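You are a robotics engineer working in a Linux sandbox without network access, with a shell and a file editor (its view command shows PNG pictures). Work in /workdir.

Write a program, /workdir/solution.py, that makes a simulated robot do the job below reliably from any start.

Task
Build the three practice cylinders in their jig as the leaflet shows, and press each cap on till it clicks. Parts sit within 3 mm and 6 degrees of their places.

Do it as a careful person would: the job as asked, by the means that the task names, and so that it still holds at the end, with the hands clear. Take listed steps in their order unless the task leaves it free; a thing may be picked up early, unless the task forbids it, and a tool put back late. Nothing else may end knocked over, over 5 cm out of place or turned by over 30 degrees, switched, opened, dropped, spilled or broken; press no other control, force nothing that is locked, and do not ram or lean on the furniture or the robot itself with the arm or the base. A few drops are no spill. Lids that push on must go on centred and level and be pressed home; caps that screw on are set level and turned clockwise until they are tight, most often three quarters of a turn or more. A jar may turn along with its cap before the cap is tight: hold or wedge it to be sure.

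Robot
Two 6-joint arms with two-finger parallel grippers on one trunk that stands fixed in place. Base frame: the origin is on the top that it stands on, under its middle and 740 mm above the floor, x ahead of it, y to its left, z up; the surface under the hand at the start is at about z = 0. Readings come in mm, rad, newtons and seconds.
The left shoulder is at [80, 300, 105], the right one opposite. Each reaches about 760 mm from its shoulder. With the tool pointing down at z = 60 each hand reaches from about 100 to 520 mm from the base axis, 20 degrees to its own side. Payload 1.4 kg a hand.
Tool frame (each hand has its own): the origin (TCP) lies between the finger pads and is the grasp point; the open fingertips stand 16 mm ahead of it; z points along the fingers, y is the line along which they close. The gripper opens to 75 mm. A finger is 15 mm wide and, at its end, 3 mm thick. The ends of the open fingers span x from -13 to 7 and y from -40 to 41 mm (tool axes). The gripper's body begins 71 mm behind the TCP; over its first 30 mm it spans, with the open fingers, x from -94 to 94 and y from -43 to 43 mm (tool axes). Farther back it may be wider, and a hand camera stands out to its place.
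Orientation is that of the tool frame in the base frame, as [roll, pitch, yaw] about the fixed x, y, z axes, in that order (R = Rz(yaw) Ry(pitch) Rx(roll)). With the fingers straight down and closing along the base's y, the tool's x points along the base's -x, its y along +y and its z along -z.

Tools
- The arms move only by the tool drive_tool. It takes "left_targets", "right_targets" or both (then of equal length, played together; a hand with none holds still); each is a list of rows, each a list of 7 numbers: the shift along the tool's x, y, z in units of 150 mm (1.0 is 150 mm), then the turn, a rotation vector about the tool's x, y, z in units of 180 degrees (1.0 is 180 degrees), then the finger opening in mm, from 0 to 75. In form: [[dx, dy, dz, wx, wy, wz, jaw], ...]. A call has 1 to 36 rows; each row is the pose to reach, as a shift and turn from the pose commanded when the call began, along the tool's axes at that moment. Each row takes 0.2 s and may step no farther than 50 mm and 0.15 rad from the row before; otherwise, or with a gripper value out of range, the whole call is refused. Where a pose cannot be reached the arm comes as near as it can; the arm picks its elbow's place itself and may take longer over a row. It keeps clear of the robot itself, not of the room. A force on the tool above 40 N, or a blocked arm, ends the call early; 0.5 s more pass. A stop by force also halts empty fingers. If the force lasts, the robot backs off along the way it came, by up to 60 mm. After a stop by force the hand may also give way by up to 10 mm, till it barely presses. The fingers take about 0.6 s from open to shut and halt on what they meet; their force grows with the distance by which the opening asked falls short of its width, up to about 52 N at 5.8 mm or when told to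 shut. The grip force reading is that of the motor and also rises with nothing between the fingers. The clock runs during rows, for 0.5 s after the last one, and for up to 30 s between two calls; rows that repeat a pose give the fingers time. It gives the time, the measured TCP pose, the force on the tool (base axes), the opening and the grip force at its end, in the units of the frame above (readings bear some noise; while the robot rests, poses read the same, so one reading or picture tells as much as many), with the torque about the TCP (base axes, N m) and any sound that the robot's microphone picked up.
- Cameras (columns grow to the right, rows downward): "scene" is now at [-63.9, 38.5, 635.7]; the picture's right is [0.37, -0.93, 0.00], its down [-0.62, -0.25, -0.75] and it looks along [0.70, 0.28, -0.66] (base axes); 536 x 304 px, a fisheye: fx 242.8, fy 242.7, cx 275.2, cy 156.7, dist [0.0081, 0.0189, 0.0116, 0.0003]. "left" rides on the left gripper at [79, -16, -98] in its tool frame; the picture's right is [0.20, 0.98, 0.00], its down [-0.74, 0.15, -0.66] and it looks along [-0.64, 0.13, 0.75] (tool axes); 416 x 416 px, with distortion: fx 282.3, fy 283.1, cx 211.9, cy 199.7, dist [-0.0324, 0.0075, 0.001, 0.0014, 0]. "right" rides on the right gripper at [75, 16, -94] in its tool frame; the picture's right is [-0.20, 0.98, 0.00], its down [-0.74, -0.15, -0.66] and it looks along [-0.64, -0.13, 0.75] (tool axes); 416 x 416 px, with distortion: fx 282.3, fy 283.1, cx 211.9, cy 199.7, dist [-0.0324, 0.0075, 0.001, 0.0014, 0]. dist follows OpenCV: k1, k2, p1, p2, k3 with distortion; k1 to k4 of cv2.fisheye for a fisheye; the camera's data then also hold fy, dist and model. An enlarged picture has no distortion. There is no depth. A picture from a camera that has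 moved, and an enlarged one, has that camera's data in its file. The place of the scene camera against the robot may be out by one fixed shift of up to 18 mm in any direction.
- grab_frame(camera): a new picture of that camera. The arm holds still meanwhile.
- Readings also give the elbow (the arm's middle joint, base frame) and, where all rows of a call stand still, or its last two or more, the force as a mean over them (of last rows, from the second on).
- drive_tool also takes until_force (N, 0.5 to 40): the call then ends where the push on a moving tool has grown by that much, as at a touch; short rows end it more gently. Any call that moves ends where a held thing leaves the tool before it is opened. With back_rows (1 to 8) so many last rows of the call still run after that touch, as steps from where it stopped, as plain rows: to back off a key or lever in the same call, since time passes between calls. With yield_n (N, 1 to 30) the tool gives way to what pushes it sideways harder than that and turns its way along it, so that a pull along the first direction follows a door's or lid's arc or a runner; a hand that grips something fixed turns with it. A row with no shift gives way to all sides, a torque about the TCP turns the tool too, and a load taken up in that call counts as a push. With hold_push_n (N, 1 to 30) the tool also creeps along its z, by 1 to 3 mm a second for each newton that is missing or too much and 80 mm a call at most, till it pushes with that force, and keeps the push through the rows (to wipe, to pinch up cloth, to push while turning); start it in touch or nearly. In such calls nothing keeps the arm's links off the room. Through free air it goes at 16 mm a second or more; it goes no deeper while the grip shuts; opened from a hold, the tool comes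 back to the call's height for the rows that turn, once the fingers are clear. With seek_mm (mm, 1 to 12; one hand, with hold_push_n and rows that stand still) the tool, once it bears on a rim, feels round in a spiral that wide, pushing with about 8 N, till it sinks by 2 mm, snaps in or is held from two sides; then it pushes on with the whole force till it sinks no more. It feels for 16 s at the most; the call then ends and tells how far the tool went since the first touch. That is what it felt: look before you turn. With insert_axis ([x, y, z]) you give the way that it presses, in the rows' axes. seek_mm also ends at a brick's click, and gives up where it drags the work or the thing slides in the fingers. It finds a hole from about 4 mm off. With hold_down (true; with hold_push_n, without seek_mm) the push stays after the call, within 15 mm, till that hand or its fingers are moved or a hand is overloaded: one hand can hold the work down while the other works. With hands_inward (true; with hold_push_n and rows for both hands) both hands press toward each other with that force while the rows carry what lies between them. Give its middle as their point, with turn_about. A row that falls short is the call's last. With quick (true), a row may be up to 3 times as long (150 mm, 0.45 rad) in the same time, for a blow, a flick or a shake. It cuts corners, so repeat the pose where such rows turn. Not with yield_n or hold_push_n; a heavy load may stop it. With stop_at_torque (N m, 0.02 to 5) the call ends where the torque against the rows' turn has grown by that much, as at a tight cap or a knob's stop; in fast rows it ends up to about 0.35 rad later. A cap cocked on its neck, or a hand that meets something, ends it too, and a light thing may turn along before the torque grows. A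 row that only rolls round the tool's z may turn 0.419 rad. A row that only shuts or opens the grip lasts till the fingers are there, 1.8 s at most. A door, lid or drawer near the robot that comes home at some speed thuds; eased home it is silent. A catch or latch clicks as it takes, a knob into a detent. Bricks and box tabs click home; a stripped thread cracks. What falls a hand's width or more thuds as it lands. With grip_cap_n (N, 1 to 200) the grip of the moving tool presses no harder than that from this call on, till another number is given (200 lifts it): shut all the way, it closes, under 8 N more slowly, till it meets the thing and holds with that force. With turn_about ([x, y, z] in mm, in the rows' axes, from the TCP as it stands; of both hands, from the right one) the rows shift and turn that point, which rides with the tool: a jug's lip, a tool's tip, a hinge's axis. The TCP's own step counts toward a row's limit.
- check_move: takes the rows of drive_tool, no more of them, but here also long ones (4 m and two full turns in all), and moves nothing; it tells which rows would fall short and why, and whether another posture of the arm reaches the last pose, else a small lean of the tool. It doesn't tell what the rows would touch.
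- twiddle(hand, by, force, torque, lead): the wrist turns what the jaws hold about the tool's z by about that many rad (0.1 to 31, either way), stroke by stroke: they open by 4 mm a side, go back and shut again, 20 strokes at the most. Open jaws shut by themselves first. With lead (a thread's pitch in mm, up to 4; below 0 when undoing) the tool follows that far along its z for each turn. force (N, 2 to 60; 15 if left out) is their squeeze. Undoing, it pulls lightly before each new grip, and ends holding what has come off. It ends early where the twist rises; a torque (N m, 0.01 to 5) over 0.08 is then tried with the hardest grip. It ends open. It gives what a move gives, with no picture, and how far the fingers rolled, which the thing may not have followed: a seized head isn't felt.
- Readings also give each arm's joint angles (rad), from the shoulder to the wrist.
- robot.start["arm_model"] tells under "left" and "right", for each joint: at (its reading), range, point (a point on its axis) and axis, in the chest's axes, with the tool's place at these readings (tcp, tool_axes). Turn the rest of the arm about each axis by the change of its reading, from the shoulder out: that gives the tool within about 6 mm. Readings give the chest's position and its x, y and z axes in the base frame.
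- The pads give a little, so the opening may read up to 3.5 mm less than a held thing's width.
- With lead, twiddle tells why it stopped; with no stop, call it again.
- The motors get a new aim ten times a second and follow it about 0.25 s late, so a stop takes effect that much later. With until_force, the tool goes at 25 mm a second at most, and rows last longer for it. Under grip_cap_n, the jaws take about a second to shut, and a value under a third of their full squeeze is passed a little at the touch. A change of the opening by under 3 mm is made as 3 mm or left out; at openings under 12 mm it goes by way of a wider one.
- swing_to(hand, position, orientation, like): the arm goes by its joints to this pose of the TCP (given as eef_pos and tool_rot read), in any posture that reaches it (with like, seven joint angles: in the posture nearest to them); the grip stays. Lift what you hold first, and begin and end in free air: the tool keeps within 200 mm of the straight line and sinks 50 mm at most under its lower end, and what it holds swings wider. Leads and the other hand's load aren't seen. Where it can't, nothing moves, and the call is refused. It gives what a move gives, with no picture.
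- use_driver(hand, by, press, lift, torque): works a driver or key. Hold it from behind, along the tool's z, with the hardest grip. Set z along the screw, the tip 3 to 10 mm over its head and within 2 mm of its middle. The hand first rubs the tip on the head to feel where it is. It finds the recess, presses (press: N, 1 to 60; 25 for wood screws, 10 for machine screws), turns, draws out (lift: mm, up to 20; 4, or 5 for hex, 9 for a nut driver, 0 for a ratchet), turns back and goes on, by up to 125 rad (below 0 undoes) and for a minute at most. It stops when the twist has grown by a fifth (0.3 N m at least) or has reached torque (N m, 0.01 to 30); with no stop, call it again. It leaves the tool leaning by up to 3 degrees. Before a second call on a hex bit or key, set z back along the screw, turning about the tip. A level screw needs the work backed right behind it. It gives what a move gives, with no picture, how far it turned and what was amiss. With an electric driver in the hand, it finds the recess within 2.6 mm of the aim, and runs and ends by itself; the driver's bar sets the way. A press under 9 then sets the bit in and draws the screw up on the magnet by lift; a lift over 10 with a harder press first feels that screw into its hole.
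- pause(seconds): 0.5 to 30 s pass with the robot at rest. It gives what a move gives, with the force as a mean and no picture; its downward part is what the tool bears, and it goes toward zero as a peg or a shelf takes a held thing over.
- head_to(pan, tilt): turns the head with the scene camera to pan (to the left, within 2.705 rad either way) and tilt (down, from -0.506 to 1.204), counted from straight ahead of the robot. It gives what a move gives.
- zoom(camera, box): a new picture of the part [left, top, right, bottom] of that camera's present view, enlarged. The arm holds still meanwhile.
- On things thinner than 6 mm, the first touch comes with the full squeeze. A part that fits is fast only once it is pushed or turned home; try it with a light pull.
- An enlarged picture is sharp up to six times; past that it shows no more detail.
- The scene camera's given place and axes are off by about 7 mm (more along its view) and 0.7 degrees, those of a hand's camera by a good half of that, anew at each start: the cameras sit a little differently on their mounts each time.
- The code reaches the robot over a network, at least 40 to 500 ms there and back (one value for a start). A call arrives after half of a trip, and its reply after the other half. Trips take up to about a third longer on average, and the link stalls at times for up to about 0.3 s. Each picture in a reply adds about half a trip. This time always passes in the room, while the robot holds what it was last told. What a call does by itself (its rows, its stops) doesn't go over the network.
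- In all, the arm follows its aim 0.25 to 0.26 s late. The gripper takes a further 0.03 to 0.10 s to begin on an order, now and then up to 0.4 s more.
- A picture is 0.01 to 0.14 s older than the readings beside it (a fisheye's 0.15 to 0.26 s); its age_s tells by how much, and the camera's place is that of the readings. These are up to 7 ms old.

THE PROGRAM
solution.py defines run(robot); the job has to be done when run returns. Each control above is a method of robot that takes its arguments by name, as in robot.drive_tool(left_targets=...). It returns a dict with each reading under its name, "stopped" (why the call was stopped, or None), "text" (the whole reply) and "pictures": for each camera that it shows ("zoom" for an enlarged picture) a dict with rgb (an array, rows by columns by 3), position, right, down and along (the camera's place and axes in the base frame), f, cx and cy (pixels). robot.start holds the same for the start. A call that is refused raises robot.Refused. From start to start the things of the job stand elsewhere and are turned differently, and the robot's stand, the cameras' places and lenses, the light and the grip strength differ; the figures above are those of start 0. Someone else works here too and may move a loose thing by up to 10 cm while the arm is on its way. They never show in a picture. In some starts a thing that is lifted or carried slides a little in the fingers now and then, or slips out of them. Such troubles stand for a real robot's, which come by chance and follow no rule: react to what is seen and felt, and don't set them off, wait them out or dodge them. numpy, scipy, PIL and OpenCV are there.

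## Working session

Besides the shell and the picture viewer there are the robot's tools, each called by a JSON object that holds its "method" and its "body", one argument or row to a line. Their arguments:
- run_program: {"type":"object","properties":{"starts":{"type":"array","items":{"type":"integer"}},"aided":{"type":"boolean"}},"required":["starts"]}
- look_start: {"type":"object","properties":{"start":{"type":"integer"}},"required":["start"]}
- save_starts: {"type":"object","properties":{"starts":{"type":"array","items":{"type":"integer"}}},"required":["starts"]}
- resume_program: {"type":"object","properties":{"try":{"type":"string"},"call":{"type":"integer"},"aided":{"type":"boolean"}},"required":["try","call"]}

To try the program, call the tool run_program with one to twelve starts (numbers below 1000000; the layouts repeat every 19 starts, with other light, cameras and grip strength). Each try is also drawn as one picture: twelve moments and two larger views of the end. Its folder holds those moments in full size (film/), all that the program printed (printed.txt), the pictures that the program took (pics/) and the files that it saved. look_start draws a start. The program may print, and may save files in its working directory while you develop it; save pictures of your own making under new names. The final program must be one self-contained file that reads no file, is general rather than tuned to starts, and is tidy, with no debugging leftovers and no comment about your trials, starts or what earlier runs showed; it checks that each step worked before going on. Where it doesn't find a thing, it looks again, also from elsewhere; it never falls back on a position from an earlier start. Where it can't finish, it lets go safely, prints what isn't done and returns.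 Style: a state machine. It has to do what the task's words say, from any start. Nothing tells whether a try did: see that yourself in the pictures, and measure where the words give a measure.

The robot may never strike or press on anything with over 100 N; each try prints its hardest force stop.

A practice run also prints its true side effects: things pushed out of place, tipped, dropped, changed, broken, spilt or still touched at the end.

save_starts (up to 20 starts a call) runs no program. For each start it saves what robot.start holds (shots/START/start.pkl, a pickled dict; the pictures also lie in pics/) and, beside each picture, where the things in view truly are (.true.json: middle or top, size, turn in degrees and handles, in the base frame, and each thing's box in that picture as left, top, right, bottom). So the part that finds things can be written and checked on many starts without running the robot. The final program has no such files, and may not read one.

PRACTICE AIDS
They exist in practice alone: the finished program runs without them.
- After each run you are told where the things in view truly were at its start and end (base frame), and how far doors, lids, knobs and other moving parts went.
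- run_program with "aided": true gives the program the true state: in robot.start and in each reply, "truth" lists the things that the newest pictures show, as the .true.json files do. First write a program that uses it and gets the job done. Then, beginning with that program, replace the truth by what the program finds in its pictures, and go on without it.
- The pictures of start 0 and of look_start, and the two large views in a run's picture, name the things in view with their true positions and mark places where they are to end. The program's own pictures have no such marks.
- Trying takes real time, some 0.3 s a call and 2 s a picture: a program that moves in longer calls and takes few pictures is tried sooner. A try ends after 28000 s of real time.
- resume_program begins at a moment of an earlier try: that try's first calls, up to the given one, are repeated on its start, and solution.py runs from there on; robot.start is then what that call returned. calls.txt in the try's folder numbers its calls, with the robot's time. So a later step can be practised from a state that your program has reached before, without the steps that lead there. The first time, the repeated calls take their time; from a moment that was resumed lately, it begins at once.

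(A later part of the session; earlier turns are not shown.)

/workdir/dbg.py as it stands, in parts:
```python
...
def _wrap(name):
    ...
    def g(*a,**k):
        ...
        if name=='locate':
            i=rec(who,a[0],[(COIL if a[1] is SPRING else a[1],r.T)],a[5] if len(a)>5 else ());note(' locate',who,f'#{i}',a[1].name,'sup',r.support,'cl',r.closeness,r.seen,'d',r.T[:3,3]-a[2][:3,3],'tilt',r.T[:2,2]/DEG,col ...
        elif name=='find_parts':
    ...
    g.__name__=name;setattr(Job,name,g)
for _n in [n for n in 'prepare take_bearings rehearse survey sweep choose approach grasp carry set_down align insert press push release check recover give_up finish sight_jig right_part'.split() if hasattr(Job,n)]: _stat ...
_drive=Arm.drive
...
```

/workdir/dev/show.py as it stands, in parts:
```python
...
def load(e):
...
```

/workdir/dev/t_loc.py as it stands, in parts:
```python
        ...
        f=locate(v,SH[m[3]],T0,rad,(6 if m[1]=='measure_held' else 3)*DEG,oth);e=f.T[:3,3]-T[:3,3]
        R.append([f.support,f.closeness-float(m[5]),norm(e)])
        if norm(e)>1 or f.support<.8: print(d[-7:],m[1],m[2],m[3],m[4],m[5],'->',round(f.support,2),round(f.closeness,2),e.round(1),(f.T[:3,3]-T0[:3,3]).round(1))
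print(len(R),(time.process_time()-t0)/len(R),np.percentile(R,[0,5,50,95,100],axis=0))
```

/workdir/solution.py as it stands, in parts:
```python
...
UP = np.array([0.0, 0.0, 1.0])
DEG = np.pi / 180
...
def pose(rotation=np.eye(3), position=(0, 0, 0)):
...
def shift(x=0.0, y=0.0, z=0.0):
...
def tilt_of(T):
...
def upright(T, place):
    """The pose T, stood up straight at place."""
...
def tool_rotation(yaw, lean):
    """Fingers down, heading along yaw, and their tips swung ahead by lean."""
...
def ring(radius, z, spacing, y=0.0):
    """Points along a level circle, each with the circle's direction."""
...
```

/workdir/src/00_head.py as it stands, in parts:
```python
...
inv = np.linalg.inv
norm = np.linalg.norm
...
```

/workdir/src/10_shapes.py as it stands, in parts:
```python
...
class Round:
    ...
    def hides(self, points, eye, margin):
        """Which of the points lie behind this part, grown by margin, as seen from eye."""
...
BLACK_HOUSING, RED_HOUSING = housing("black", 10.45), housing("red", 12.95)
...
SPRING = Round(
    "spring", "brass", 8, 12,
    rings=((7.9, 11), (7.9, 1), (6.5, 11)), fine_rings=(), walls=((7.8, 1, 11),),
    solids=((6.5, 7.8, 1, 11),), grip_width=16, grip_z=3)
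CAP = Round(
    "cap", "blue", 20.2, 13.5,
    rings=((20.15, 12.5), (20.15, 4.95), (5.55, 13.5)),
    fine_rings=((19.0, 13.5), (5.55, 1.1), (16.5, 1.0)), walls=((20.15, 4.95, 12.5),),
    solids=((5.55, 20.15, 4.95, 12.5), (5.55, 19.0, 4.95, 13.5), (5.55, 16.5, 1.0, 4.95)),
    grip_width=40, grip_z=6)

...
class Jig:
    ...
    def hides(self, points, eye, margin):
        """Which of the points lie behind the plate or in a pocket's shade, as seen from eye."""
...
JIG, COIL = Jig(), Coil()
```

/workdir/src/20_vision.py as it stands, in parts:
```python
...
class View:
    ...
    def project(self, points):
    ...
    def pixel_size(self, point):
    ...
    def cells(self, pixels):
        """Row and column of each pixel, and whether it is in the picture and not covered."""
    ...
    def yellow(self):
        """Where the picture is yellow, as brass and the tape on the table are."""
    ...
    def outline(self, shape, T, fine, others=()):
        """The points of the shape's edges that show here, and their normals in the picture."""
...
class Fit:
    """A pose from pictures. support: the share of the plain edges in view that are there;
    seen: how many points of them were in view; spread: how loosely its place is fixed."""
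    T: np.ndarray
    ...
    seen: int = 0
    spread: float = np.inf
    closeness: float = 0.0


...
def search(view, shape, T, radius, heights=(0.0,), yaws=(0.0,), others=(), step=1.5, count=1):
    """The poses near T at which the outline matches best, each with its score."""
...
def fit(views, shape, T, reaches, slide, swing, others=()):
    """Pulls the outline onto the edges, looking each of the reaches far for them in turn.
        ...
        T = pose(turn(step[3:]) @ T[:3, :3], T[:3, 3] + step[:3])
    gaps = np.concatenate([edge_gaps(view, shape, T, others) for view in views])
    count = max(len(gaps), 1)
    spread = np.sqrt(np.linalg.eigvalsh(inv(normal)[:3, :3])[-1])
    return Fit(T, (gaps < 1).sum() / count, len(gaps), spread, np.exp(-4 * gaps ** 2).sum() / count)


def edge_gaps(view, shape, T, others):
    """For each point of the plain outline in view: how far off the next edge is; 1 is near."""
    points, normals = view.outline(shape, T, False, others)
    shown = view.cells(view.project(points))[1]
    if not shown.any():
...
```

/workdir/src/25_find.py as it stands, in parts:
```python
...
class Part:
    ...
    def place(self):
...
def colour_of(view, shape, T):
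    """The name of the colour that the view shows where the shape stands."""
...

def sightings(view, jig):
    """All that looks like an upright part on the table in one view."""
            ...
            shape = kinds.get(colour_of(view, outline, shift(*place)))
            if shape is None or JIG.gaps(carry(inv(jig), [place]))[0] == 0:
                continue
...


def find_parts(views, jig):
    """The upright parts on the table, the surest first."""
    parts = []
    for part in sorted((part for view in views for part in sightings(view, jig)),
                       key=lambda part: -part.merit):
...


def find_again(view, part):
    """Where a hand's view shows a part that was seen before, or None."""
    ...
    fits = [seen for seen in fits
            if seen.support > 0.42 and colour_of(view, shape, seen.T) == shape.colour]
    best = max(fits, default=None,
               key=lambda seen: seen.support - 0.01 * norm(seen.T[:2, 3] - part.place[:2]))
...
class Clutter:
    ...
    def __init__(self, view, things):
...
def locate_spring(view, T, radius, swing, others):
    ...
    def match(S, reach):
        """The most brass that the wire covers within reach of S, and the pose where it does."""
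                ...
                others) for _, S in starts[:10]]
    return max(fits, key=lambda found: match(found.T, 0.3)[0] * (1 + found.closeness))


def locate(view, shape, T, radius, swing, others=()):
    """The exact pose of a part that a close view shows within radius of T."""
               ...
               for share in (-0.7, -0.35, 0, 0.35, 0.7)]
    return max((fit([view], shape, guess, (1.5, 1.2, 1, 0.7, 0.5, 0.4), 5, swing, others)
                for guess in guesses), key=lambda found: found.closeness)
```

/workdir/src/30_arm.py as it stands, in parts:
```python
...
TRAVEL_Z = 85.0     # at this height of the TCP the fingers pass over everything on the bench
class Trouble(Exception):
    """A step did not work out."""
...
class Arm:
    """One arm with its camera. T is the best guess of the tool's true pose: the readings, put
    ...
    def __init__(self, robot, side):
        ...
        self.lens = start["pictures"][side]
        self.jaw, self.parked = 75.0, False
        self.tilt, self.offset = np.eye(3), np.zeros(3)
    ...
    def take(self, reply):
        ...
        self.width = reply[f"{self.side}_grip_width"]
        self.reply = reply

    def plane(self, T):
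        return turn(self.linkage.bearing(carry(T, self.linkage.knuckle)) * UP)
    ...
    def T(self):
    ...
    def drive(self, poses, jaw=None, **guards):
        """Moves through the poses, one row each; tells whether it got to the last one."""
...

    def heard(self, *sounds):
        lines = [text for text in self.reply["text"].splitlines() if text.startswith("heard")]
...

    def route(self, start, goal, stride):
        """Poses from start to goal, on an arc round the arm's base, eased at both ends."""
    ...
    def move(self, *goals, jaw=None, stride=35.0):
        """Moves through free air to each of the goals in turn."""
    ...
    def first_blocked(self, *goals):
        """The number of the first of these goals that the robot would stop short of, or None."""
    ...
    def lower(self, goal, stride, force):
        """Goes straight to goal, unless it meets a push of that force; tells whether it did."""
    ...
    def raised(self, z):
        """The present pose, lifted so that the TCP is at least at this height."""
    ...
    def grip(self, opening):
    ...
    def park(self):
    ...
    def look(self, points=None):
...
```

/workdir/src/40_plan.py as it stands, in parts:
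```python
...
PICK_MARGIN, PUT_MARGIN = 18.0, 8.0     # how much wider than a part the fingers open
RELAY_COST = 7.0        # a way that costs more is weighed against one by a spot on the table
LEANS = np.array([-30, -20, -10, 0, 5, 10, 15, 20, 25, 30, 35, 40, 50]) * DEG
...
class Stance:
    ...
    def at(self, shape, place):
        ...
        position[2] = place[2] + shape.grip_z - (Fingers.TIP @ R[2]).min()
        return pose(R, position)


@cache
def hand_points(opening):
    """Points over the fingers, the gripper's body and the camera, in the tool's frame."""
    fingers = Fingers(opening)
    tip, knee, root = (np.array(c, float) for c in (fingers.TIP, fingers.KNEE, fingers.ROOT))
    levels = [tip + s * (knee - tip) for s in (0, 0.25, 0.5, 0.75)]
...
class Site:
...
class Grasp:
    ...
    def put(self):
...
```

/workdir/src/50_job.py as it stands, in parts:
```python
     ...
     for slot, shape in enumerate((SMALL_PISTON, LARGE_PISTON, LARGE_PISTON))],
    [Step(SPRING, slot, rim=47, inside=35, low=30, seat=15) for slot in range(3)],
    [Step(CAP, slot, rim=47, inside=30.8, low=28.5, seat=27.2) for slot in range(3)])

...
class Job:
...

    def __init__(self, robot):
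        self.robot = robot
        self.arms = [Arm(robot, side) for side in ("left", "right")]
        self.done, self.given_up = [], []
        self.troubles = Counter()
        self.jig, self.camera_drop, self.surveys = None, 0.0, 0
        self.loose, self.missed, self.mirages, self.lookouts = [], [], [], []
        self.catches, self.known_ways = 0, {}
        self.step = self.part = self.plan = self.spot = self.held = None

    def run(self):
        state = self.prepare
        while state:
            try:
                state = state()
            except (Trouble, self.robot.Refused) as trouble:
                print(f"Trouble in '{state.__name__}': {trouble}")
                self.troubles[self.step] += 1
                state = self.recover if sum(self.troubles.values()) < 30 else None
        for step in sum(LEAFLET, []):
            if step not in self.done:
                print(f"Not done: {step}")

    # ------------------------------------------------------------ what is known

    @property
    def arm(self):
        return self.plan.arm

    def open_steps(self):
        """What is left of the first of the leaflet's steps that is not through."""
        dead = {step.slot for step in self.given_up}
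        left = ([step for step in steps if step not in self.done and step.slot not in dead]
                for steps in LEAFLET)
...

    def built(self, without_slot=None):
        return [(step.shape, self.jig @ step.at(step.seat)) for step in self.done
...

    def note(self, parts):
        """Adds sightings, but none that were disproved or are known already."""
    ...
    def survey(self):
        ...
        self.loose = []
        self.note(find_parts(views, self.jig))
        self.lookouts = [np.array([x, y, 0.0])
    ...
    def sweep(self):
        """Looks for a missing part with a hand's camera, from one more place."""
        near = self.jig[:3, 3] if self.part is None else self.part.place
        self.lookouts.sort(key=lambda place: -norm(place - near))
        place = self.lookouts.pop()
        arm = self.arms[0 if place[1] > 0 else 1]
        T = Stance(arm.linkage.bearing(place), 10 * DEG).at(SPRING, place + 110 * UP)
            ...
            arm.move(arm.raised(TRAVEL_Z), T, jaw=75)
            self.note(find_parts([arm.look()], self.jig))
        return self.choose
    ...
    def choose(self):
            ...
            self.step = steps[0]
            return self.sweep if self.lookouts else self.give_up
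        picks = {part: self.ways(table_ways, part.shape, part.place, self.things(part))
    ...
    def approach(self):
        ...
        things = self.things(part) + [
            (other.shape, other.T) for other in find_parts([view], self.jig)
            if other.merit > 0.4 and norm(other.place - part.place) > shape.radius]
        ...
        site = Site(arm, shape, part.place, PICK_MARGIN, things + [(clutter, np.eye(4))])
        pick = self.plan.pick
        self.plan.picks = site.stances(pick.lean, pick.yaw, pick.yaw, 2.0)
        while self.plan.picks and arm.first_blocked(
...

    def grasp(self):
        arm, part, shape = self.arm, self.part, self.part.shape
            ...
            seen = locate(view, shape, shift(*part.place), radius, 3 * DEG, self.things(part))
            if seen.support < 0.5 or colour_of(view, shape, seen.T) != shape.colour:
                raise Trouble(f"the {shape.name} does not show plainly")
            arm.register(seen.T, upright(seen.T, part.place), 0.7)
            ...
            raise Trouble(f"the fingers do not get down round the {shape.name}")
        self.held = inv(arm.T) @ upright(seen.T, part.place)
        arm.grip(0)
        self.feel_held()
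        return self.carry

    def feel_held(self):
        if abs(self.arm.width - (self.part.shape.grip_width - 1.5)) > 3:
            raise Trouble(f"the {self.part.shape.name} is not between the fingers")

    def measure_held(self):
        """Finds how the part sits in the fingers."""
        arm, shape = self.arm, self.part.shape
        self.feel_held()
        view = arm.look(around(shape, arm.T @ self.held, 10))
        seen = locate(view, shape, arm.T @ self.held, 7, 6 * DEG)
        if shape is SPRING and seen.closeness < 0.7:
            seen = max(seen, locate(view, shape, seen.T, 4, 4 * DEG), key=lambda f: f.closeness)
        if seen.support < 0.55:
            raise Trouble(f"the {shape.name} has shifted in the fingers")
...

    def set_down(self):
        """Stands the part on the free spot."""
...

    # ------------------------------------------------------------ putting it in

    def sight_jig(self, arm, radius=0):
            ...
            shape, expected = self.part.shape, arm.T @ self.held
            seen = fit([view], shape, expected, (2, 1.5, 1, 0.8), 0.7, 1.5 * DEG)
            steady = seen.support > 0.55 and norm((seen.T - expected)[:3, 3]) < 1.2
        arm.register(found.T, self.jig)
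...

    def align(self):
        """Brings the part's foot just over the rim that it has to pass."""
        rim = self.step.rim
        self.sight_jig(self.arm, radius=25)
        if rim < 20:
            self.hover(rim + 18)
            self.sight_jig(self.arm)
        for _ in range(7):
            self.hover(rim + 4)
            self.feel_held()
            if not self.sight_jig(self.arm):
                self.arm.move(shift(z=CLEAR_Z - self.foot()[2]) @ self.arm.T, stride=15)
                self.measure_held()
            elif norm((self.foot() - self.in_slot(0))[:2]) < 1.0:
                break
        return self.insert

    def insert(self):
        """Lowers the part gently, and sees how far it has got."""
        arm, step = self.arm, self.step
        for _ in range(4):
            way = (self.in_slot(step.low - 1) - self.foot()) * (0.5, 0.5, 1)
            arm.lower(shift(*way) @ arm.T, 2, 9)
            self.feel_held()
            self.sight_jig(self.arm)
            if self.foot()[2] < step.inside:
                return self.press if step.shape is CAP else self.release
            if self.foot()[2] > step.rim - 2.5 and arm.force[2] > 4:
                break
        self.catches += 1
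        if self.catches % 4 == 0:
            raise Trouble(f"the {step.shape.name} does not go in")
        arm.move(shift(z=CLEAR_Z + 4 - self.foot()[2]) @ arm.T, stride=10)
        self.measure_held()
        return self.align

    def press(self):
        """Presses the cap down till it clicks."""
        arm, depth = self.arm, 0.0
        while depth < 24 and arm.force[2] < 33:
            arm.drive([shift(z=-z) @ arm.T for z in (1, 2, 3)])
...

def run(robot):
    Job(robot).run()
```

View /workdir/pics/m.png

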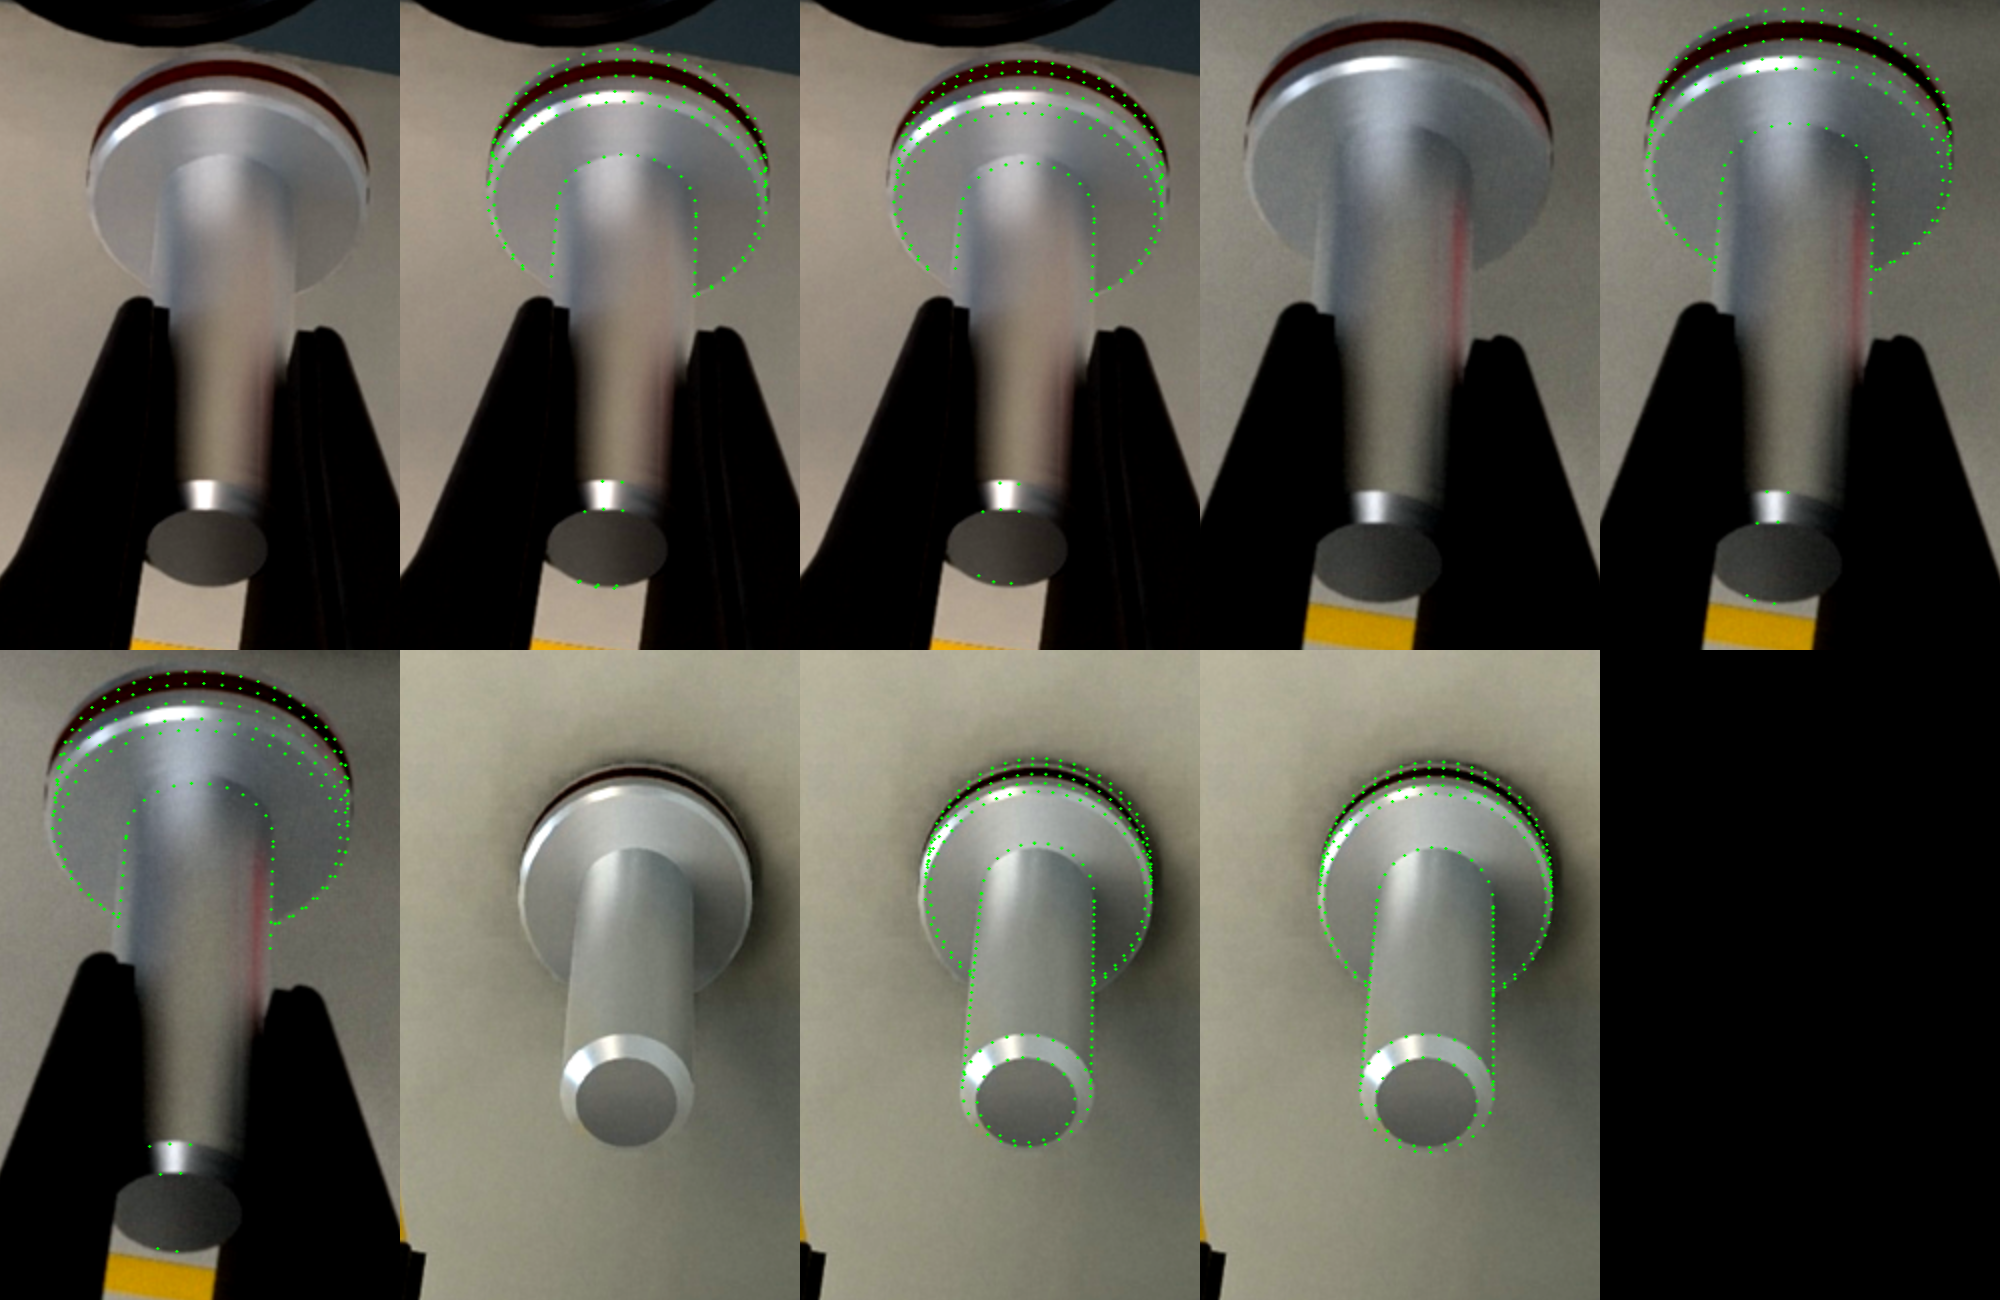

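```bash
cd /workdir; python3 - <<'E'
def sub(f,a,b):
    s=open(f).read();assert s.count(a)==1,(f,a,s.count(a));open(f,'w').write(s.replace(a,b))
V='src/20_vision.py';F='src/25_find.py'
sub(V,'''    gaps = np.concatenate([edge_gaps(view, shape, T, others) for view in views])
    count = max(len(gaps), 1)
    spread = np.sqrt(np.linalg.eigvalsh(inv(normal)[:3, :3])[-1])
    return Fit(T, (gaps < 1).sum() / count, len(gaps), spread, np.exp(-4 * gaps ** 2).sum() / count)


def edge_gaps(view, shape, T, others):
    """For each point of the plain outline in view: how far off the next edge is; 1 is near."""
    points, normals = view.outline(shape, T, False, others)
''','''    gaps = np.concatenate([edge_gaps(view, shape, T, False, others) for view in views])
    return Fit(T, (gaps < 1).sum() / max(len(gaps), 1), len(gaps))


def closeness(view, shape, T, others):
    """How exactly all of the shape's edges, the fine ones too, are met; from 0 to 1."""
    gaps = edge_gaps(view, shape, T, True, others)
    return np.exp(-4 * gaps ** 2).sum() / max(len(gaps), 1)


def edge_gaps(view, shape, T, fine, others):
    """For each point of the outline in view: how far off the next edge is; 1 is near."""
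    points, normals = view.outline(shape, T, fine, others)
''')
sub(V,'''    seen: how many points of them were in view; spread: how loosely its place is fixed."""''','''    seen: how many points of them were in view."""''')
sub(V,'''    spread: float = np.inf
    closeness: float = 0.0
''','')
sub(F,'''    return max(fits, key=lambda found: match(found.T, 0.3)[0] * (1 + found.closeness))''',
'''    return max(fits, key=lambda found: match(found.T, 0.3)[0]
               * (1 + closeness(view, COIL, found.T, others)))''')
sub(F,'''    return max((fit([view], shape, guess, (1.5, 1.2, 1, 0.7, 0.5, 0.4), 5, swing, others)
                for guess in guesses), key=lambda found: found.closeness)
''','''    fits = [fit([view], shape, guess, (1.5, 1.2, 1, 0.7, 0.5, 0.4), 5, swing, others)
            for guess in guesses + [T]]
    return max(fits, key=lambda found: closeness(view, shape, found.T, others)
               - 0.15 * norm((found.T - T)[:3, 3]) / radius)
''')
sub('dbg.py',"'cl',r.closeness,","'cl',closeness(a[0],COIL if a[1] is SPRING else a[1],r.T,a[5] if len(a)>5 else ()),")
E
cd dev; sed -i 's/f.closeness-float(m\[5\])/closeness(v,SH[m[3]],f.T,oth)-closeness(v,SH[m[3]],T,oth)/; s/round(f.closeness,2)/round(R[-1][1],2)/' t_loc.py; python3 t_loc.py '01[67]*'
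```

```text
start44 grasp 35 silver housing 0.70 0.45 -> 0.92 0.38 [-0.5 -0.2  3. ] [ 0.7 -1.4  2.7]
start44 grasp 36 silver housing 0.69 0.39 -> 0.89 0.4 [-0.5 -1.   2.8] [-2.4 -0.6  1.8]
start48 grasp 72 small piston 0.87 0.43 -> 0.8 0.18 [-2.4  0.   3.5] [-3.4 -0.1  3.7]
start71 grasp 124 cap 0.71 0.38 -> 0.96 0.36 [-0.6  0.8  3.1] [ 0.4 -0.8 -1.4]
start49 grasp 31 red housing 0.10 0.05 -> 0.07 -0.03 [-2.5 -4.1 -8.9] [ 1.3 -0.6 -2.2]
start49 measure_held 43 red housing 0.72 0.45 -> 0.96 0.34 [ 0.7 -1.1 -2.4] [-0.7 -0.8  1.3]
start50 measure_held 32 red housing 0.74 0.44 -> 0.95 0.36 [ 1.1  0.2 -1.5] [0.2 0.6 2. ]
start50 measure_held 44 small piston 0.83 0.64 -> 0.8 -0.0 [ 0.   0.  -0.1] [ 1.2 -0.1  1.2]
start57 grasp 63 small piston 0.78 0.65 -> 0.77 0.01 [-0.1  0.   0.1] [-0.6 -0.5 -0.1]
start58 measure_held 66 large piston 0.82 0.50 -> 1.0 0.17 [ 0.1 -0.1 -1.1] [ 0.  -0.3  0.1]
start59 grasp 53 small piston 0.77 0.61 -> 0.78 0.01 [ 0.1 -0.  -0.1] [-0.7 -1.  -0.2]
start62 measure_held 63 small piston 0.77 0.53 -> 0.77 0.0 [ 0.   0.  -0.1] [0.5 0.2 0.3]
start65 grasp 23 silver housing 0.54 0.31 -> 0.96 0.47 [-3.5  1.8  4.5] [-0.1 -0.3 -1.8]
start66 measure_held 67 small piston 0.74 0.55 -> 0.75 -0.0 [-0.2 -0.1  0.3] [-0.5 -0.7  0.6]
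start67 grasp 51 small piston 0.78 0.62 -> 0.78 0.0 [-0. -0.  0.] [-5.6  0.6  5. ]
start67 measure_held 53 small piston 0.78 0.62 -> 0.76 -0.0 [-0.1 -0.   0.1] [-0.8  0.8  0.4]
start67 measure_held 141 cap 0.79 0.64 -> 0.77 -0.0 [-0.  0.  0.] [0.2 0.  1.8]
166 0.3106311157710843 [[ 0.07 -0.2   0.  ]
 [ 0.8  -0.01  0.  ]
 [ 0.92  0.    0.04]
 [ 0.99  0.02  1.07]
 [ 1.    0.47 10.07]]
```

```bash
cd /workdir; python3 - <<'E'
def sub(f,a,b):
    s=open(f).read();assert s.count(a)==1,(f,a,s.count(a));open(f,'w').write(s.replace(a,b))
def between(f,a,b,new):
    s=open(f).read();i=s.index(a);j=s.index(b,i);open(f,'w').write(s[:i]+new+s[j:])
S='src/10_shapes.py';V='src/20_vision.py';F='src/25_find.py';A='src/30_arm.py';P='src/40_plan.py';J='src/50_job.py'
sub(S,"grip_width=40, grip_z=6)","grip_width=40, grip_z=7)")
# ---- finding
sub(F,'''def sightings(view, jig):''','''def stands_free(view, shape, place, fixed):
    """Whether a sighting is of a thing on the table, rather than of the jig or what is in it."""
    (_, jig), eye, middle = fixed[0], view.camera[:3, 3], [place + shape.height / 2 * UP]
    return JIG.gaps(carry(inv(jig), [place]))[0] > 0 and not any(
        other.hides(carry(inv(T), middle), carry(inv(T), eye), 4)[0] for other, T in fixed[1:])


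def sightings(view, fixed):''')
sub(F,"if shape is None or JIG.gaps(carry(inv(jig), [place]))[0] == 0:","if shape is None or not stands_free(view, shape, place, fixed):")
sub(F,"def find_parts(views, jig):","def find_parts(views, fixed):")
sub(F,"in sightings(view, jig))","in sightings(view, fixed))")
sub(F,"def find_again(view, part):","def find_again(view, part, fixed):")
sub(F,'''            if seen.support > 0.42 and colour_of(view, shape, seen.T) == shape.colour]''',
'''            if seen.support > 0.42 and colour_of(view, shape, seen.T) == shape.colour
            and stands_free(view, shape, seen.T[:3, 3], fixed)]''')
sub(F,'''def locate(view, shape, T''','''def is_at(view, shape, T, others):
    """Whether a close view shows the part at T. Of a spring in its bore, only brass shows."""
    if shape is SPRING:
        top = np.vstack([ring(COIL.RADIUS, z, 1.0)[:, :3] for z in (9, 11)])
        at, shown = view.cells(view.project(carry(T, top)))
        spread = 1 + 2 * int(1 / view.pixel_size(T[:3, 3]))
        brass = cv2.dilate(view.yellow().astype(np.uint8), np.ones((spread, spread)))
        return (brass[at] * shown).mean() > 0.2
    seen = locate(view, shape, T, 2, 3 * DEG, others)
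    return seen.support > 0.7 and norm((seen.T - T)[:3, 3]) < 5 and tilt_of(seen.T) < 5 * DEG


def locate(view, shape, T''')
s=open(F).read();i=s.index('def is_at');j=s.index('def locate(view');k=len(s)
open(F,'w').write(s[:i]+s[j:k].rstrip()+'\n\n\n'+s[i:j])
# ---- arm
sub(A,"self.jaw, self.parked = 75.0, False","self.jaw, self.parked, self.clicked = 75.0, False, False")
sub(A,'''        self.reply = reply
''','''        self.reply = reply
        self.clicked |= bool(re.search(r"heard.*(snap|click)", reply["text"]))
''')
between(A,"    def heard(","    def route(","")
# ---- plan
sub(P,'''        return pose(R, position)

''','''        return pose(R, position)

    def touching(self, point):
        """The tool's pose that has the fingertips' lowest edge on both sides of this point."""
        R = tool_rotation(self.yaw, self.lean)
        return pose(R, point - R @ (0.4 + 5.6 * np.tanh(self.lean / 0.1), 0, 16))

''')
sub(P,"RELAY_COST = 7.0 ","PRESS_OPENING = 22.0    # the fingertips then bear on a cap and clear the rod\nRELAY_COST = 7.0 ")
# ---- job
sub(J,"rim=47, inside=35, low=30, seat=15","rim=47, inside=40, low=35, seat=15")
sub(J,"rim=47, inside=30.8, low=28.5","rim=47, inside=33, low=28.5")
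between(J,"    def __init__(self, robot):","    # ------------------------------------------------------------ what is known",'''    def __init__(self, robot):
        self.robot = robot
        self.arms = [Arm(robot, side) for side in ("left", "right")]
        self.done, self.troubles = [], Counter()
        self.jig, self.camera_drop, self.surveys = None, 0.0, 0
        self.loose, self.missed, self.mirages, self.lookouts = [], [], [], []
        self.known_ways, self.attempts = {}, 0
        self.step = self.part = self.plan = self.spot = self.held = None

    def run(self):
        state = self.prepare
        while state:
            try:
                state = state()
            except (Trouble, self.robot.Refused) as trouble:
                print(f"Trouble in '{state.__name__}': {trouble}")
                state = self.recovery(state)
        for step in sum(LEAFLET, []):
            if step not in self.done:
                print(f"Not done: {step}")

    def recovery(self, failed):
        """The state that follows a trouble: the hand is freed, then comes a fresh look."""
        self.troubles[self.step] += 1
        if self.held is not None and self.arm.width > 4:
            return self.let_go if failed in (self.put_aside, self.set_down) else self.put_aside
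        self.held = None
        if failed == self.finish:
            return None
        return self.survey if self.troubles[self.step] < self.TRIES_PER_STEP + 2 else self.finish

''')
sub(J,'''        dead = {step.slot for step in self.given_up}
''','''        dead = {step.slot for step in sum(LEAFLET, [])
                if self.troubles[step] >= self.TRIES_PER_STEP and step not in self.done}
''')
between(J,"    def built(","    def note(",'''    def fixed(self, without_slot=None):
        """The jig and what is built in it."""
        return [(JIG, self.jig)] + [(step.shape, self.jig @ step.at(step.seat))
                                    for step in self.done if step.slot != without_slot]

    def things(self, without=None, without_slot=None):
        """What the hand has to keep clear of."""
        shapes = {part.shape for part in self.loose}
        parts = [part for shape in shapes for part in self.stock(shape) if part is not without]
        return self.fixed(without_slot) + [(part.shape, shift(*part.place)) for part in parts]

''')
sub(J,"self.note(find_parts(views, self.jig))","self.note(find_parts(views, self.fixed()))")
sub(J,"            self.note(find_parts([arm.look()], self.jig))","            self.note([part for part in find_parts([arm.look()], self.fixed()) if part.merit > 0.3])")
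sub(J,'''        """Looks for a missing part with a hand's camera, from one more place."""
''','''        """Looks for a missing part with a hand's camera, from one more place."""
        if not self.lookouts:
            self.mirages = []
            raise Trouble(f"no {self.step.shape.name} is to be found")
''')
sub(J,"return self.sweep if self.lookouts else self.give_up","return self.sweep")
sub(J,"find_again(view, part)","find_again(view, part, self.fixed())")
sub(J,"for other in find_parts([view], self.jig)","for other in find_parts([view], self.fixed())")
between(J,"        pick = self.plan.pick\n","    def grasp(",'''        picks = self.plan.picks
        picks[:] = site.stances(picks[0].lean, picks[0].yaw, picks[0].yaw, 2.0)
        while picks and arm.first_blocked(
                *map(self.over_part, (CLEAR_Z, 30, shape.grip_z))) is not None:
            picks.pop(0)
        if not picks:
            return self.choose
        arm.move(self.over_part(CLEAR_Z), jaw=shape.grip_width + PICK_MARGIN)
        return self.grasp

''')
sub(J,'''            if seen.support < 0.5 or colour_of(view, shape, seen.T) != shape.colour:
''','''            if (seen.support < 0.62 or abs(seen.T[2, 3]) > radius + 2
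                    or colour_of(view, shape, seen.T) != shape.colour):
''')
between(J,"        self.held = inv(arm.T) @ upright(seen.T, part.place)","    def measure_held",'''        held = inv(arm.T) @ upright(seen.T, part.place)
        arm.grip(0)
        if not self.holds():
            arm.grip(shape.grip_width + PICK_MARGIN)
            raise Trouble(f"the fingers missed the {shape.name}")
        self.held, self.attempts, arm.clicked = held, 0, False
        return self.carry

    def holds(self):
        return abs(self.arm.width - (self.part.shape.grip_width - 1.5)) < 3

    def feel_held(self):
        if not self.holds():
            raise Trouble(f"the {self.part.shape.name} has slipped")

''')
between(J,"        if shape is SPRING and seen.closeness","        if seen.support < 0.55:",'''        if norm((seen.T - arm.T @ self.held)[:3, 3]) > 3:
            seen = locate(view, shape, seen.T, 4, 4 * DEG)
''')
between(J,"    def set_down(","    # ------------------------------------------------------------ putting it in",'''    def lift_clear(self):
        self.arm.move(shift(z=max(CLEAR_Z - self.foot()[2], 0)) @ self.arm.T, stride=10)

    def put_aside(self):
        """Takes a part that can't go in now to a free spot."""
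        arm, things = self.arm, self.things(self.part)
        self.lift_clear()
        for spot in self.free_spots():
            bearing = arm.linkage.bearing(spot)
            site = Site(arm, self.part.shape, spot, PICK_MARGIN, things)
            puts = site.stances(self.plan.put.lean, bearing, bearing, 0.5)
            if puts and puts[0].cost < RELAY_COST:
                self.spot, self.plan.puts = spot, puts
                break
        else:
            self.spot, self.plan.puts = self.part.place, self.plan.picks
        arm.move(self.tool_for(self.spot + CLEAR_Z * UP), stride=25)
        return self.set_down

    def set_down(self):
        self.arm.move(self.tool_for(self.spot + 16 * UP), stride=15)
        return self.let_go

    def let_go(self):
        """Lowers the part till it stands, and leaves it there."""
        arm, held, self.held, self.known_ways = self.arm, self.held, None, {}
        floor = shift(z=-(arm.T @ held)[2, 3] - 7) @ arm.T
        for _ in range(3):
            if arm.lower(floor, 2, 6) or (arm.T @ held)[2, 3] < 6:
                break
        self.part.T = shift(*(arm.T @ held)[:2, 3])
        arm.grip(self.part.shape.grip_width + PICK_MARGIN)
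        arm.move(arm.raised(TRAVEL_Z), stride=15)
        return self.choose

''')
sub(J,'''            seen = fit([view], shape, expected, (2, 1.5, 1, 0.8), 0.7, 1.5 * DEG)
''','''            seen = fit([view], COIL if shape is SPRING else shape, expected, (1.5, 1, 0.8), 0.7,
                       1.5 * DEG)
''')
between(J,"    def align(","def run(robot)",'''    def align(self):
        """Brings the part's foot just over the rim that it has to pass."""
        rim, doubts = self.step.rim, 0
        self.sight_jig(self.arm, radius=25)
        if rim < 20:
            self.hover(rim + 18)
            self.sight_jig(self.arm)
        for _ in range(8):
            self.hover(rim + 4)
            self.feel_held()
            if not self.sight_jig(self.arm) and doubts < 2:
                doubts += 1
                self.lift_clear()
                self.measure_held()
            elif norm((self.foot() - self.in_slot(0))[:2]) < 1.0:
                break
        return self.insert

    def insert(self):
        """Lowers the part gently, and sees how far it has got."""
        arm, step = self.arm, self.step
        for _ in range(4):
            way = (self.in_slot(step.low - 1) - self.foot()) * (0.5, 0.5, 1)
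            arm.lower(shift(*way) @ arm.T, 2, 9)
            self.feel_held()
            self.sight_jig(arm)
            if self.foot()[2] < step.inside:
                return self.release
            if self.foot()[2] > step.rim - 2.5 and arm.force[2] > 4:
                break
        self.attempts += 1
        if self.attempts == 4:
            raise Trouble(f"the {step.shape.name} does not go in")
        self.lift_clear()
        self.measure_held()
        return self.align

    def release(self):
        arm = self.arm
        arm.grip(self.step.shape.grip_width + PUT_MARGIN)
        self.held, self.known_ways, self.attempts = None, {}, 0
        self.loose.remove(self.part)
        arm.move(arm.raised(arm.T[2, 3] + 12), arm.raised(75), stride=12)
        return self.check

    def check(self):
        """Makes sure that the part sits in its place, and a cap also that it has clicked."""
        arm, step = self.arm, self.step
        for rise in (0, 20):
            arm.move(shift(z=rise) @ arm.T, jaw=75)
            self.sight_jig(arm)
            view = arm.look(around(RED_HOUSING, self.jig @ step.at(15), 12))
            if is_at(view, step.shape, self.jig @ step.at(step.seat), self.fixed()):
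                break
        else:
            first = LEAFLET[0][step.slot]
            if not is_at(view, first.shape, self.jig @ first.at(first.seat), self.fixed(step.slot)):
                self.done = [other for other in self.done if other.slot != step.slot]
            raise Trouble(f"the {step.shape.name} does not sit in its place")
        if step.shape is CAP and not arm.clicked:
            return self.press
        self.done.append(step)
        print(f"Done: {step}")
        return self.choose

    def press(self):
        """Presses the cap with the fingertips, on both sides of the rod, till it clicks."""
        arm, top, depth = self.arm, self.step.seat + CAP.height, 0
        self.attempts += 1
        if self.attempts > 3:
            self.troubles[self.step] = self.TRIES_PER_STEP
            raise Trouble("the cap does not click")
        arm.move(self.plan.put.touching(self.in_slot(top + 12)), jaw=PRESS_OPENING, stride=12)
        arm.lower(self.plan.put.touching(self.in_slot(top)), 2, 9)
        while not arm.clicked and depth < 33 and arm.force[2] < 32:
            arm.drive([shift(z=-z) @ arm.T for z in (1, 2, 3)])
            depth += 3
        arm.drive([shift(z=share * (depth + 5)) @ arm.T for share in (0.3, 0.6, 1)])
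        arm.move(arm.raised(75), stride=12)
        return self.check

    def finish(self):
        for arm in self.arms:
            arm.park()
        return None


''')
sub('dbg.py',"press push release check recover give_up finish","press release check put_aside let_go finish")
E
./build.sh dbg.py; python3 -m pyflakes solution.py 2>&1 | head; awk 'length>100' solution.py | head -3 | cut -c1-80; python3 -c "
import pickle;d=pickle.load(open('shots/0/start.pkl','rb'));print(d.keys())"
```

```text
1653 solution.py
python3.13: No module named pyflakes
        return (30 * max(0.16 - room, 0) + 0.02 * max(28 - own, 0) ** 2 + 0.15 *
    j=JOB[0];NOTE.append(f"[{max(x.reply.get('time_s',0) for x in j.arms):.0f}] 
        view.idx=len(LOG);LOG.append([tag,cv2.imencode('.jpg',view.rgb.astype(np
dict_keys(['stopped', 'text', 'time_s', 'left_eef_pos', 'left_tool_rot', 'left_wrist_force', 'left_wrist_torque', 'left_grip_width', 'left_finger_force', 'left_joint angles', 'left_elbow', 'right_eef_pos', 'right_tool_rot', 'right_wrist_force', 'right_wrist_torque', 'right_grip_width', 'right_finger_force', 'right_joint angles', 'right_elbow', 'chest position', 'chest axes', 'head pan, tilt', 'pictures', 'arm_model'])
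```

{"method": "run_program", "body": {
  "starts": [54,66,48,46]
}}

```text
start 54: the program ran to its end; ended at 430 s after 353 calls; force stops 0; side effects: none; picture: runs/018_start54/film.png
truly, at the start (base frame, mm): cylinder housing middle [392.0, 330.0, 13.0], turned -159.0 degrees; small piston middle [426.0, 217.0, 19.0], turned 176.0 degrees; cylinder housing middle [246.0, 222.0, 13.0], turned 174.0 degrees; cylinder housing middle [147.0, 84.0, 13.0], turned -42.0 degrees; large piston middle [473.0, 344.0, 19.0], turned 78.0 degrees; cylinder cap middle [436.0, -181.0, 7.0], turned 179.0 degrees; cylinder cap middle [255.0, -7.0, 7.0], turned -165.0 degrees; cylinder cap middle [385.0, 168.0, 7.0], turned -11.0 degrees; blanking block middle [370.0, -286.0, 14.0], turned -90.0 degrees; solenoid valve middle [370.0, -344.0, 26.0], turned -90.0 degrees; valve coil middle [450.0, -350.0, 14.0], turned -90.0 degrees; solenoid valve middle [370.0, -402.0, 26.0], turned -90.0 degrees; seal plate middle [280.0, -284.0, 12.0], turned -90.0 degrees; valve coil middle [450.0, -410.0, 14.0], turned -90.0 degrees; seal plate middle [280.0, -340.0, 12.0], turned -90.0 degrees; seal plate middle [280.0, -396.0, 12.0], turned -90.0 degrees
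truly, at the end (base frame, mm): cylinder housing middle [333.0, 179.0, 19.0], turned -159.0 degrees; small piston middle [332.0, 179.0, 28.0], turned -169.0 degrees; cylinder housing middle [332.0, 110.0, 19.0], turned -170.0 degrees; cylinder housing middle [333.0, 40.0, 19.0], turned -121.0 degrees; large piston middle [332.0, 110.0, 28.0], turned 79.0 degrees; cylinder cap middle [333.0, 40.0, 34.0], turned 164.0 degrees; cylinder cap middle [333.0, 179.0, 34.0], turned -151.0 degrees; cylinder cap middle [332.0, 110.0, 36.0], turned -12.0 degrees; seal plate middle [280.0, -396.0, 12.0], turned -90.0 degrees; seal plate middle [280.0, -340.0, 12.0], turned -90.0 degrees; solenoid valve middle [370.0, -344.0, 26.0], turned -90.0 degrees; seal plate middle [280.0, -452.0, 12.0], turned -90.0 degrees; solenoid valve middle [370.0, -402.0, 26.0], turned -90.0 degrees; seal plate middle [280.0, -284.0, 12.0], turned -90.0 degrees; blanking block middle [370.0, -286.0, 14.0], turned -90.0 degrees; solenoid valve middle [370.0, -460.0, 26.0], turned -90.0 degrees
Done: silver housing of the silver cylinder
Done: black housing of the black cylinder
Done: red housing of the red cylinder
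Done: small piston of the black cylinder
Done: large piston of the red cylinder
Done: large piston of the silver cylinder
Done: spring of the red cylinder
Done: spring of the silver cylinder
Done: spring of the black cylinder
Done: cap of the silver cylinder
Done: cap of the red cylinder
Done: cap of the black cylinder
cpu 81

start 66: the program ran to its end; ended at 409 s after 348 calls; force stops 0; side effects: none; picture: runs/018_start66/film.png
truly, at the start (base frame, mm): cylinder housing middle [381.0, 190.0, 13.0], turned -94.0 degrees; small piston middle [383.0, 19.0, 19.0], turned -123.0 degrees; cylinder housing middle [277.0, 263.0, 13.0], turned -58.0 degrees; large piston middle [431.0, 280.0, 19.0], turned -75.0 degrees; cylinder housing middle [389.0, 124.0, 13.0], turned -40.0 degrees; large piston middle [445.0, 409.0, 19.0], turned 3.0 degrees; cylinder cap middle [183.0, -138.0, 7.0], turned -41.0 degrees; cylinder cap middle [179.0, 24.0, 7.0], turned 91.0 degrees; cylinder cap middle [359.0, -66.0, 7.0], turned 67.0 degrees; valve coil middle [400.0, -350.0, 14.0], turned -90.0 degrees; blanking block middle [320.0, -286.0, 14.0], turned -90.0 degrees; solenoid valve middle [320.0, -344.0, 26.0], turned -90.0 degrees; valve coil middle [400.0, -410.0, 14.0], turned -90.0 degrees; solenoid valve middle [320.0, -402.0, 26.0], turned -90.0 degrees; seal plate middle [230.0, -284.0, 12.0], turned -90.0 degrees; valve coil middle [400.0, -470.0, 14.0], turned -90.0 degrees
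truly, at the end (base frame, mm): cylinder housing middle [283.0, 180.0, 19.0], turned -125.0 degrees; cylinder housing middle [283.0, 109.0, 19.0], turned -89.0 degrees; large piston middle [283.0, 39.0, 28.0], turned -76.0 degrees; cylinder housing middle [283.0, 40.0, 19.0], turned -12.0 degrees; large piston middle [283.0, 109.0, 28.0], turned -13.0 degrees; cylinder cap middle [283.0, 109.0, 34.0], turned 34.0 degrees; cylinder cap middle [282.0, 179.0, 36.0], turned 152.0 degrees; cylinder cap middle [283.0, 40.0, 34.0], turned 20.0 degrees; solenoid valve middle [320.0, -402.0, 26.0], turned -90.0 degrees; solenoid valve middle [320.0, -344.0, 26.0], turned -90.0 degrees; seal plate middle [230.0, -396.0, 12.0], turned -90.0 degrees; seal plate middle [230.0, -340.0, 12.0], turned -90.0 degrees; seal plate middle [230.0, -452.0, 12.0], turned -90.0 degrees; solenoid valve middle [320.0, -460.0, 26.0], turned -90.0 degrees; blanking block middle [320.0, -286.0, 14.0], turned -90.0 degrees; seal plate middle [230.0, -284.0, 12.0], turned -90.0 degrees
Done: black housing of the black cylinder
Done: silver housing of the silver cylinder
Done: red housing of the red cylinder
Done: large piston of the red cylinder
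Done: large piston of the silver cylinder
Done: small piston of the black cylinder
Done: spring of the silver cylinder
Done: spring of the black cylinder
Done: spring of the red cylinder
Done: cap of the black cylinder
Done: cap of the silver cylinder
Done: cap of the red cylinder
cpu 86

start 48: the program ran to its end; ended at 619 s after 414 calls; force stops 0; side effects: none; picture: runs/018_start48/film.png
truly, at the start (base frame, mm): cylinder housing middle [253.0, 3.0, 13.0], turned 66.0 degrees; small piston middle [418.0, 246.0, 19.0], turned 143.0 degrees; cylinder housing middle [96.0, 131.0, 13.0], turned 58.0 degrees; large piston middle [259.0, 130.0, 19.0], turned -48.0 degrees; cylinder housing middle [362.0, 161.0, 13.0], turned 137.0 degrees; large piston middle [409.0, -133.0, 19.0], turned 65.0 degrees; cylinder cap middle [479.0, -352.0, 7.0], turned -31.0 degrees; cylinder cap middle [191.0, -246.0, 7.0], turned -159.0 degrees; cylinder cap middle [451.0, -226.0, 7.0], turned 13.0 degrees; blanking block middle [370.0, -486.0, 14.0], turned -90.0 degrees; cylinder leaflet middle [649.0, -151.0, 133.0], turned -93.0 degrees; seal plate middle [280.0, -596.0, 12.0], turned -90.0 degrees; solenoid valve middle [370.0, -660.0, 26.0], turned -90.0 degrees; seal plate middle [280.0, -652.0, 12.0], turned -90.0 degrees
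truly, at the end (base frame, mm): cylinder housing middle [333.0, -19.0, 19.0], turned 37.0 degrees; small piston middle [333.0, -19.0, 28.0], turned 159.0 degrees; cylinder housing middle [333.0, -91.0, 19.0], turned -48.0 degrees; cylinder housing middle [333.0, -160.0, 19.0], turned 25.0 degrees; cylinder cap middle [333.0, -19.0, 34.0], turned -31.0 degrees; cylinder cap middle [333.0, -160.0, 34.0], turned -143.0 degrees; cylinder cap middle [333.0, -91.0, 36.0], turned -2.0 degrees; seal plate middle [280.0, -484.0, 12.0], turned -90.0 degrees; blanking block middle [370.0, -486.0, 14.0], turned -90.0 degrees; seal plate middle [280.0, -540.0, 12.0], turned -90.0 degrees; solenoid valve middle [370.0, -544.0, 26.0], turned -90.0 degrees; seal plate middle [280.0, -596.0, 12.0], turned -90.0 degrees; solenoid valve middle [370.0, -602.0, 26.0], turned -90.0 degrees; valve coil middle [450.0, -550.0, 14.0], turned -90.0 degrees; seal plate middle [280.0, -652.0, 12.0], turned -90.0 degrees
Done: red housing of the red cylinder
Done: black housing of the black cylinder
Trouble in 'carry': the left arm stopped: stopped in row 4 (left hand): the held thing left the tool; the commanded pose is now the measured one
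Done: silver housing of the silver cylinder
Done: small piston of the black cylinder
Done: large piston of the silver cylinder
Done: large piston of the red cylinder
Done: spring of the silver cylinder
Trouble in 'grasp': the spring does not show plainly
Done: spring of the red cylinder
Done: spring of the black cylinder
Done: cap of the red cylinder
Done: cap of the silver cylinder
Done: cap of the black cylinder
cpu 112

start 46: the program ran to its end; ended at 543 s after 378 calls; force stops 0; side effects: none; picture: runs/018_start46/film.png
truly, at the start (base frame, mm): cylinder housing middle [119.0, -33.0, 13.0], turned 63.0 degrees; small piston middle [491.0, -43.0, 19.0], turned -162.0 degrees; cylinder housing middle [609.0, 164.0, 13.0], turned -111.0 degrees; large piston middle [391.0, -10.0, 19.0], turned -88.0 degrees; cylinder housing middle [336.0, 151.0, 13.0], turned 5.0 degrees; large piston middle [104.0, 70.0, 19.0], turned -95.0 degrees; piston spring middle [404.0, -278.0, 6.0], turned -25.0 degrees; cylinder cap middle [134.0, -160.0, 7.0], turned -98.0 degrees; cylinder cap middle [356.0, -372.0, 7.0], turned -48.0 degrees; cylinder cap middle [497.0, -229.0, 7.0], turned -108.0 degrees; blanking block middle [370.0, -436.0, 14.0], turned -90.0 degrees; seal plate middle [280.0, -434.0, 12.0], turned -90.0 degrees; solenoid valve middle [370.0, -494.0, 26.0], turned -90.0 degrees; valve coil middle [450.0, -500.0, 14.0], turned -90.0 degrees; cylinder leaflet middle [644.0, -171.0, 133.0], turned -88.0 degrees; seal plate middle [280.0, -546.0, 12.0], turned -90.0 degrees
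truly, at the end (base frame, mm): cylinder housing middle [333.0, 30.0, 19.0], turned 20.0 degrees; small piston middle [333.0, 30.0, 28.0], turned -163.0 degrees; cylinder housing middle [333.0, -40.0, 19.0], turned 131.0 degrees; cylinder housing middle [333.0, -110.0, 19.0], turned 5.0 degrees; cylinder cap middle [333.0, -110.0, 34.0], turned -129.0 degrees; cylinder cap middle [333.0, -40.0, 34.0], turned -48.0 degrees; cylinder cap middle [333.0, 30.0, 34.0], turned -107.0 degrees; seal plate middle [280.0, -434.0, 12.0], turned -90.0 degrees; blanking block middle [370.0, -436.0, 14.0], turned -90.0 degrees; seal plate middle [280.0, -490.0, 12.0], turned -90.0 degrees; solenoid valve middle [370.0, -494.0, 26.0], turned -90.0 degrees; seal plate middle [280.0, -546.0, 12.0], turned -90.0 degrees; solenoid valve middle [370.0, -552.0, 26.0], turned -90.0 degrees; valve coil middle [450.0, -500.0, 14.0], turned -90.0 degrees; seal plate middle [280.0, -602.0, 12.0], turned -90.0 degrees; valve coil middle [450.0, -560.0, 14.0], turned -90.0 degrees
Done: black housing of the black cylinder
Done: silver housing of the silver cylinder
Done: red housing of the red cylinder
Done: large piston of the red cylinder
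Done: large piston of the silver cylinder
Done: small piston of the black cylinder
Done: spring of the black cylinder
Done: spring of the silver cylinder
Done: spring of the red cylinder
Done: cap of the red cylinder
Done: cap of the silver cylinder
Done: cap of the black cylinder
cpu 84
```

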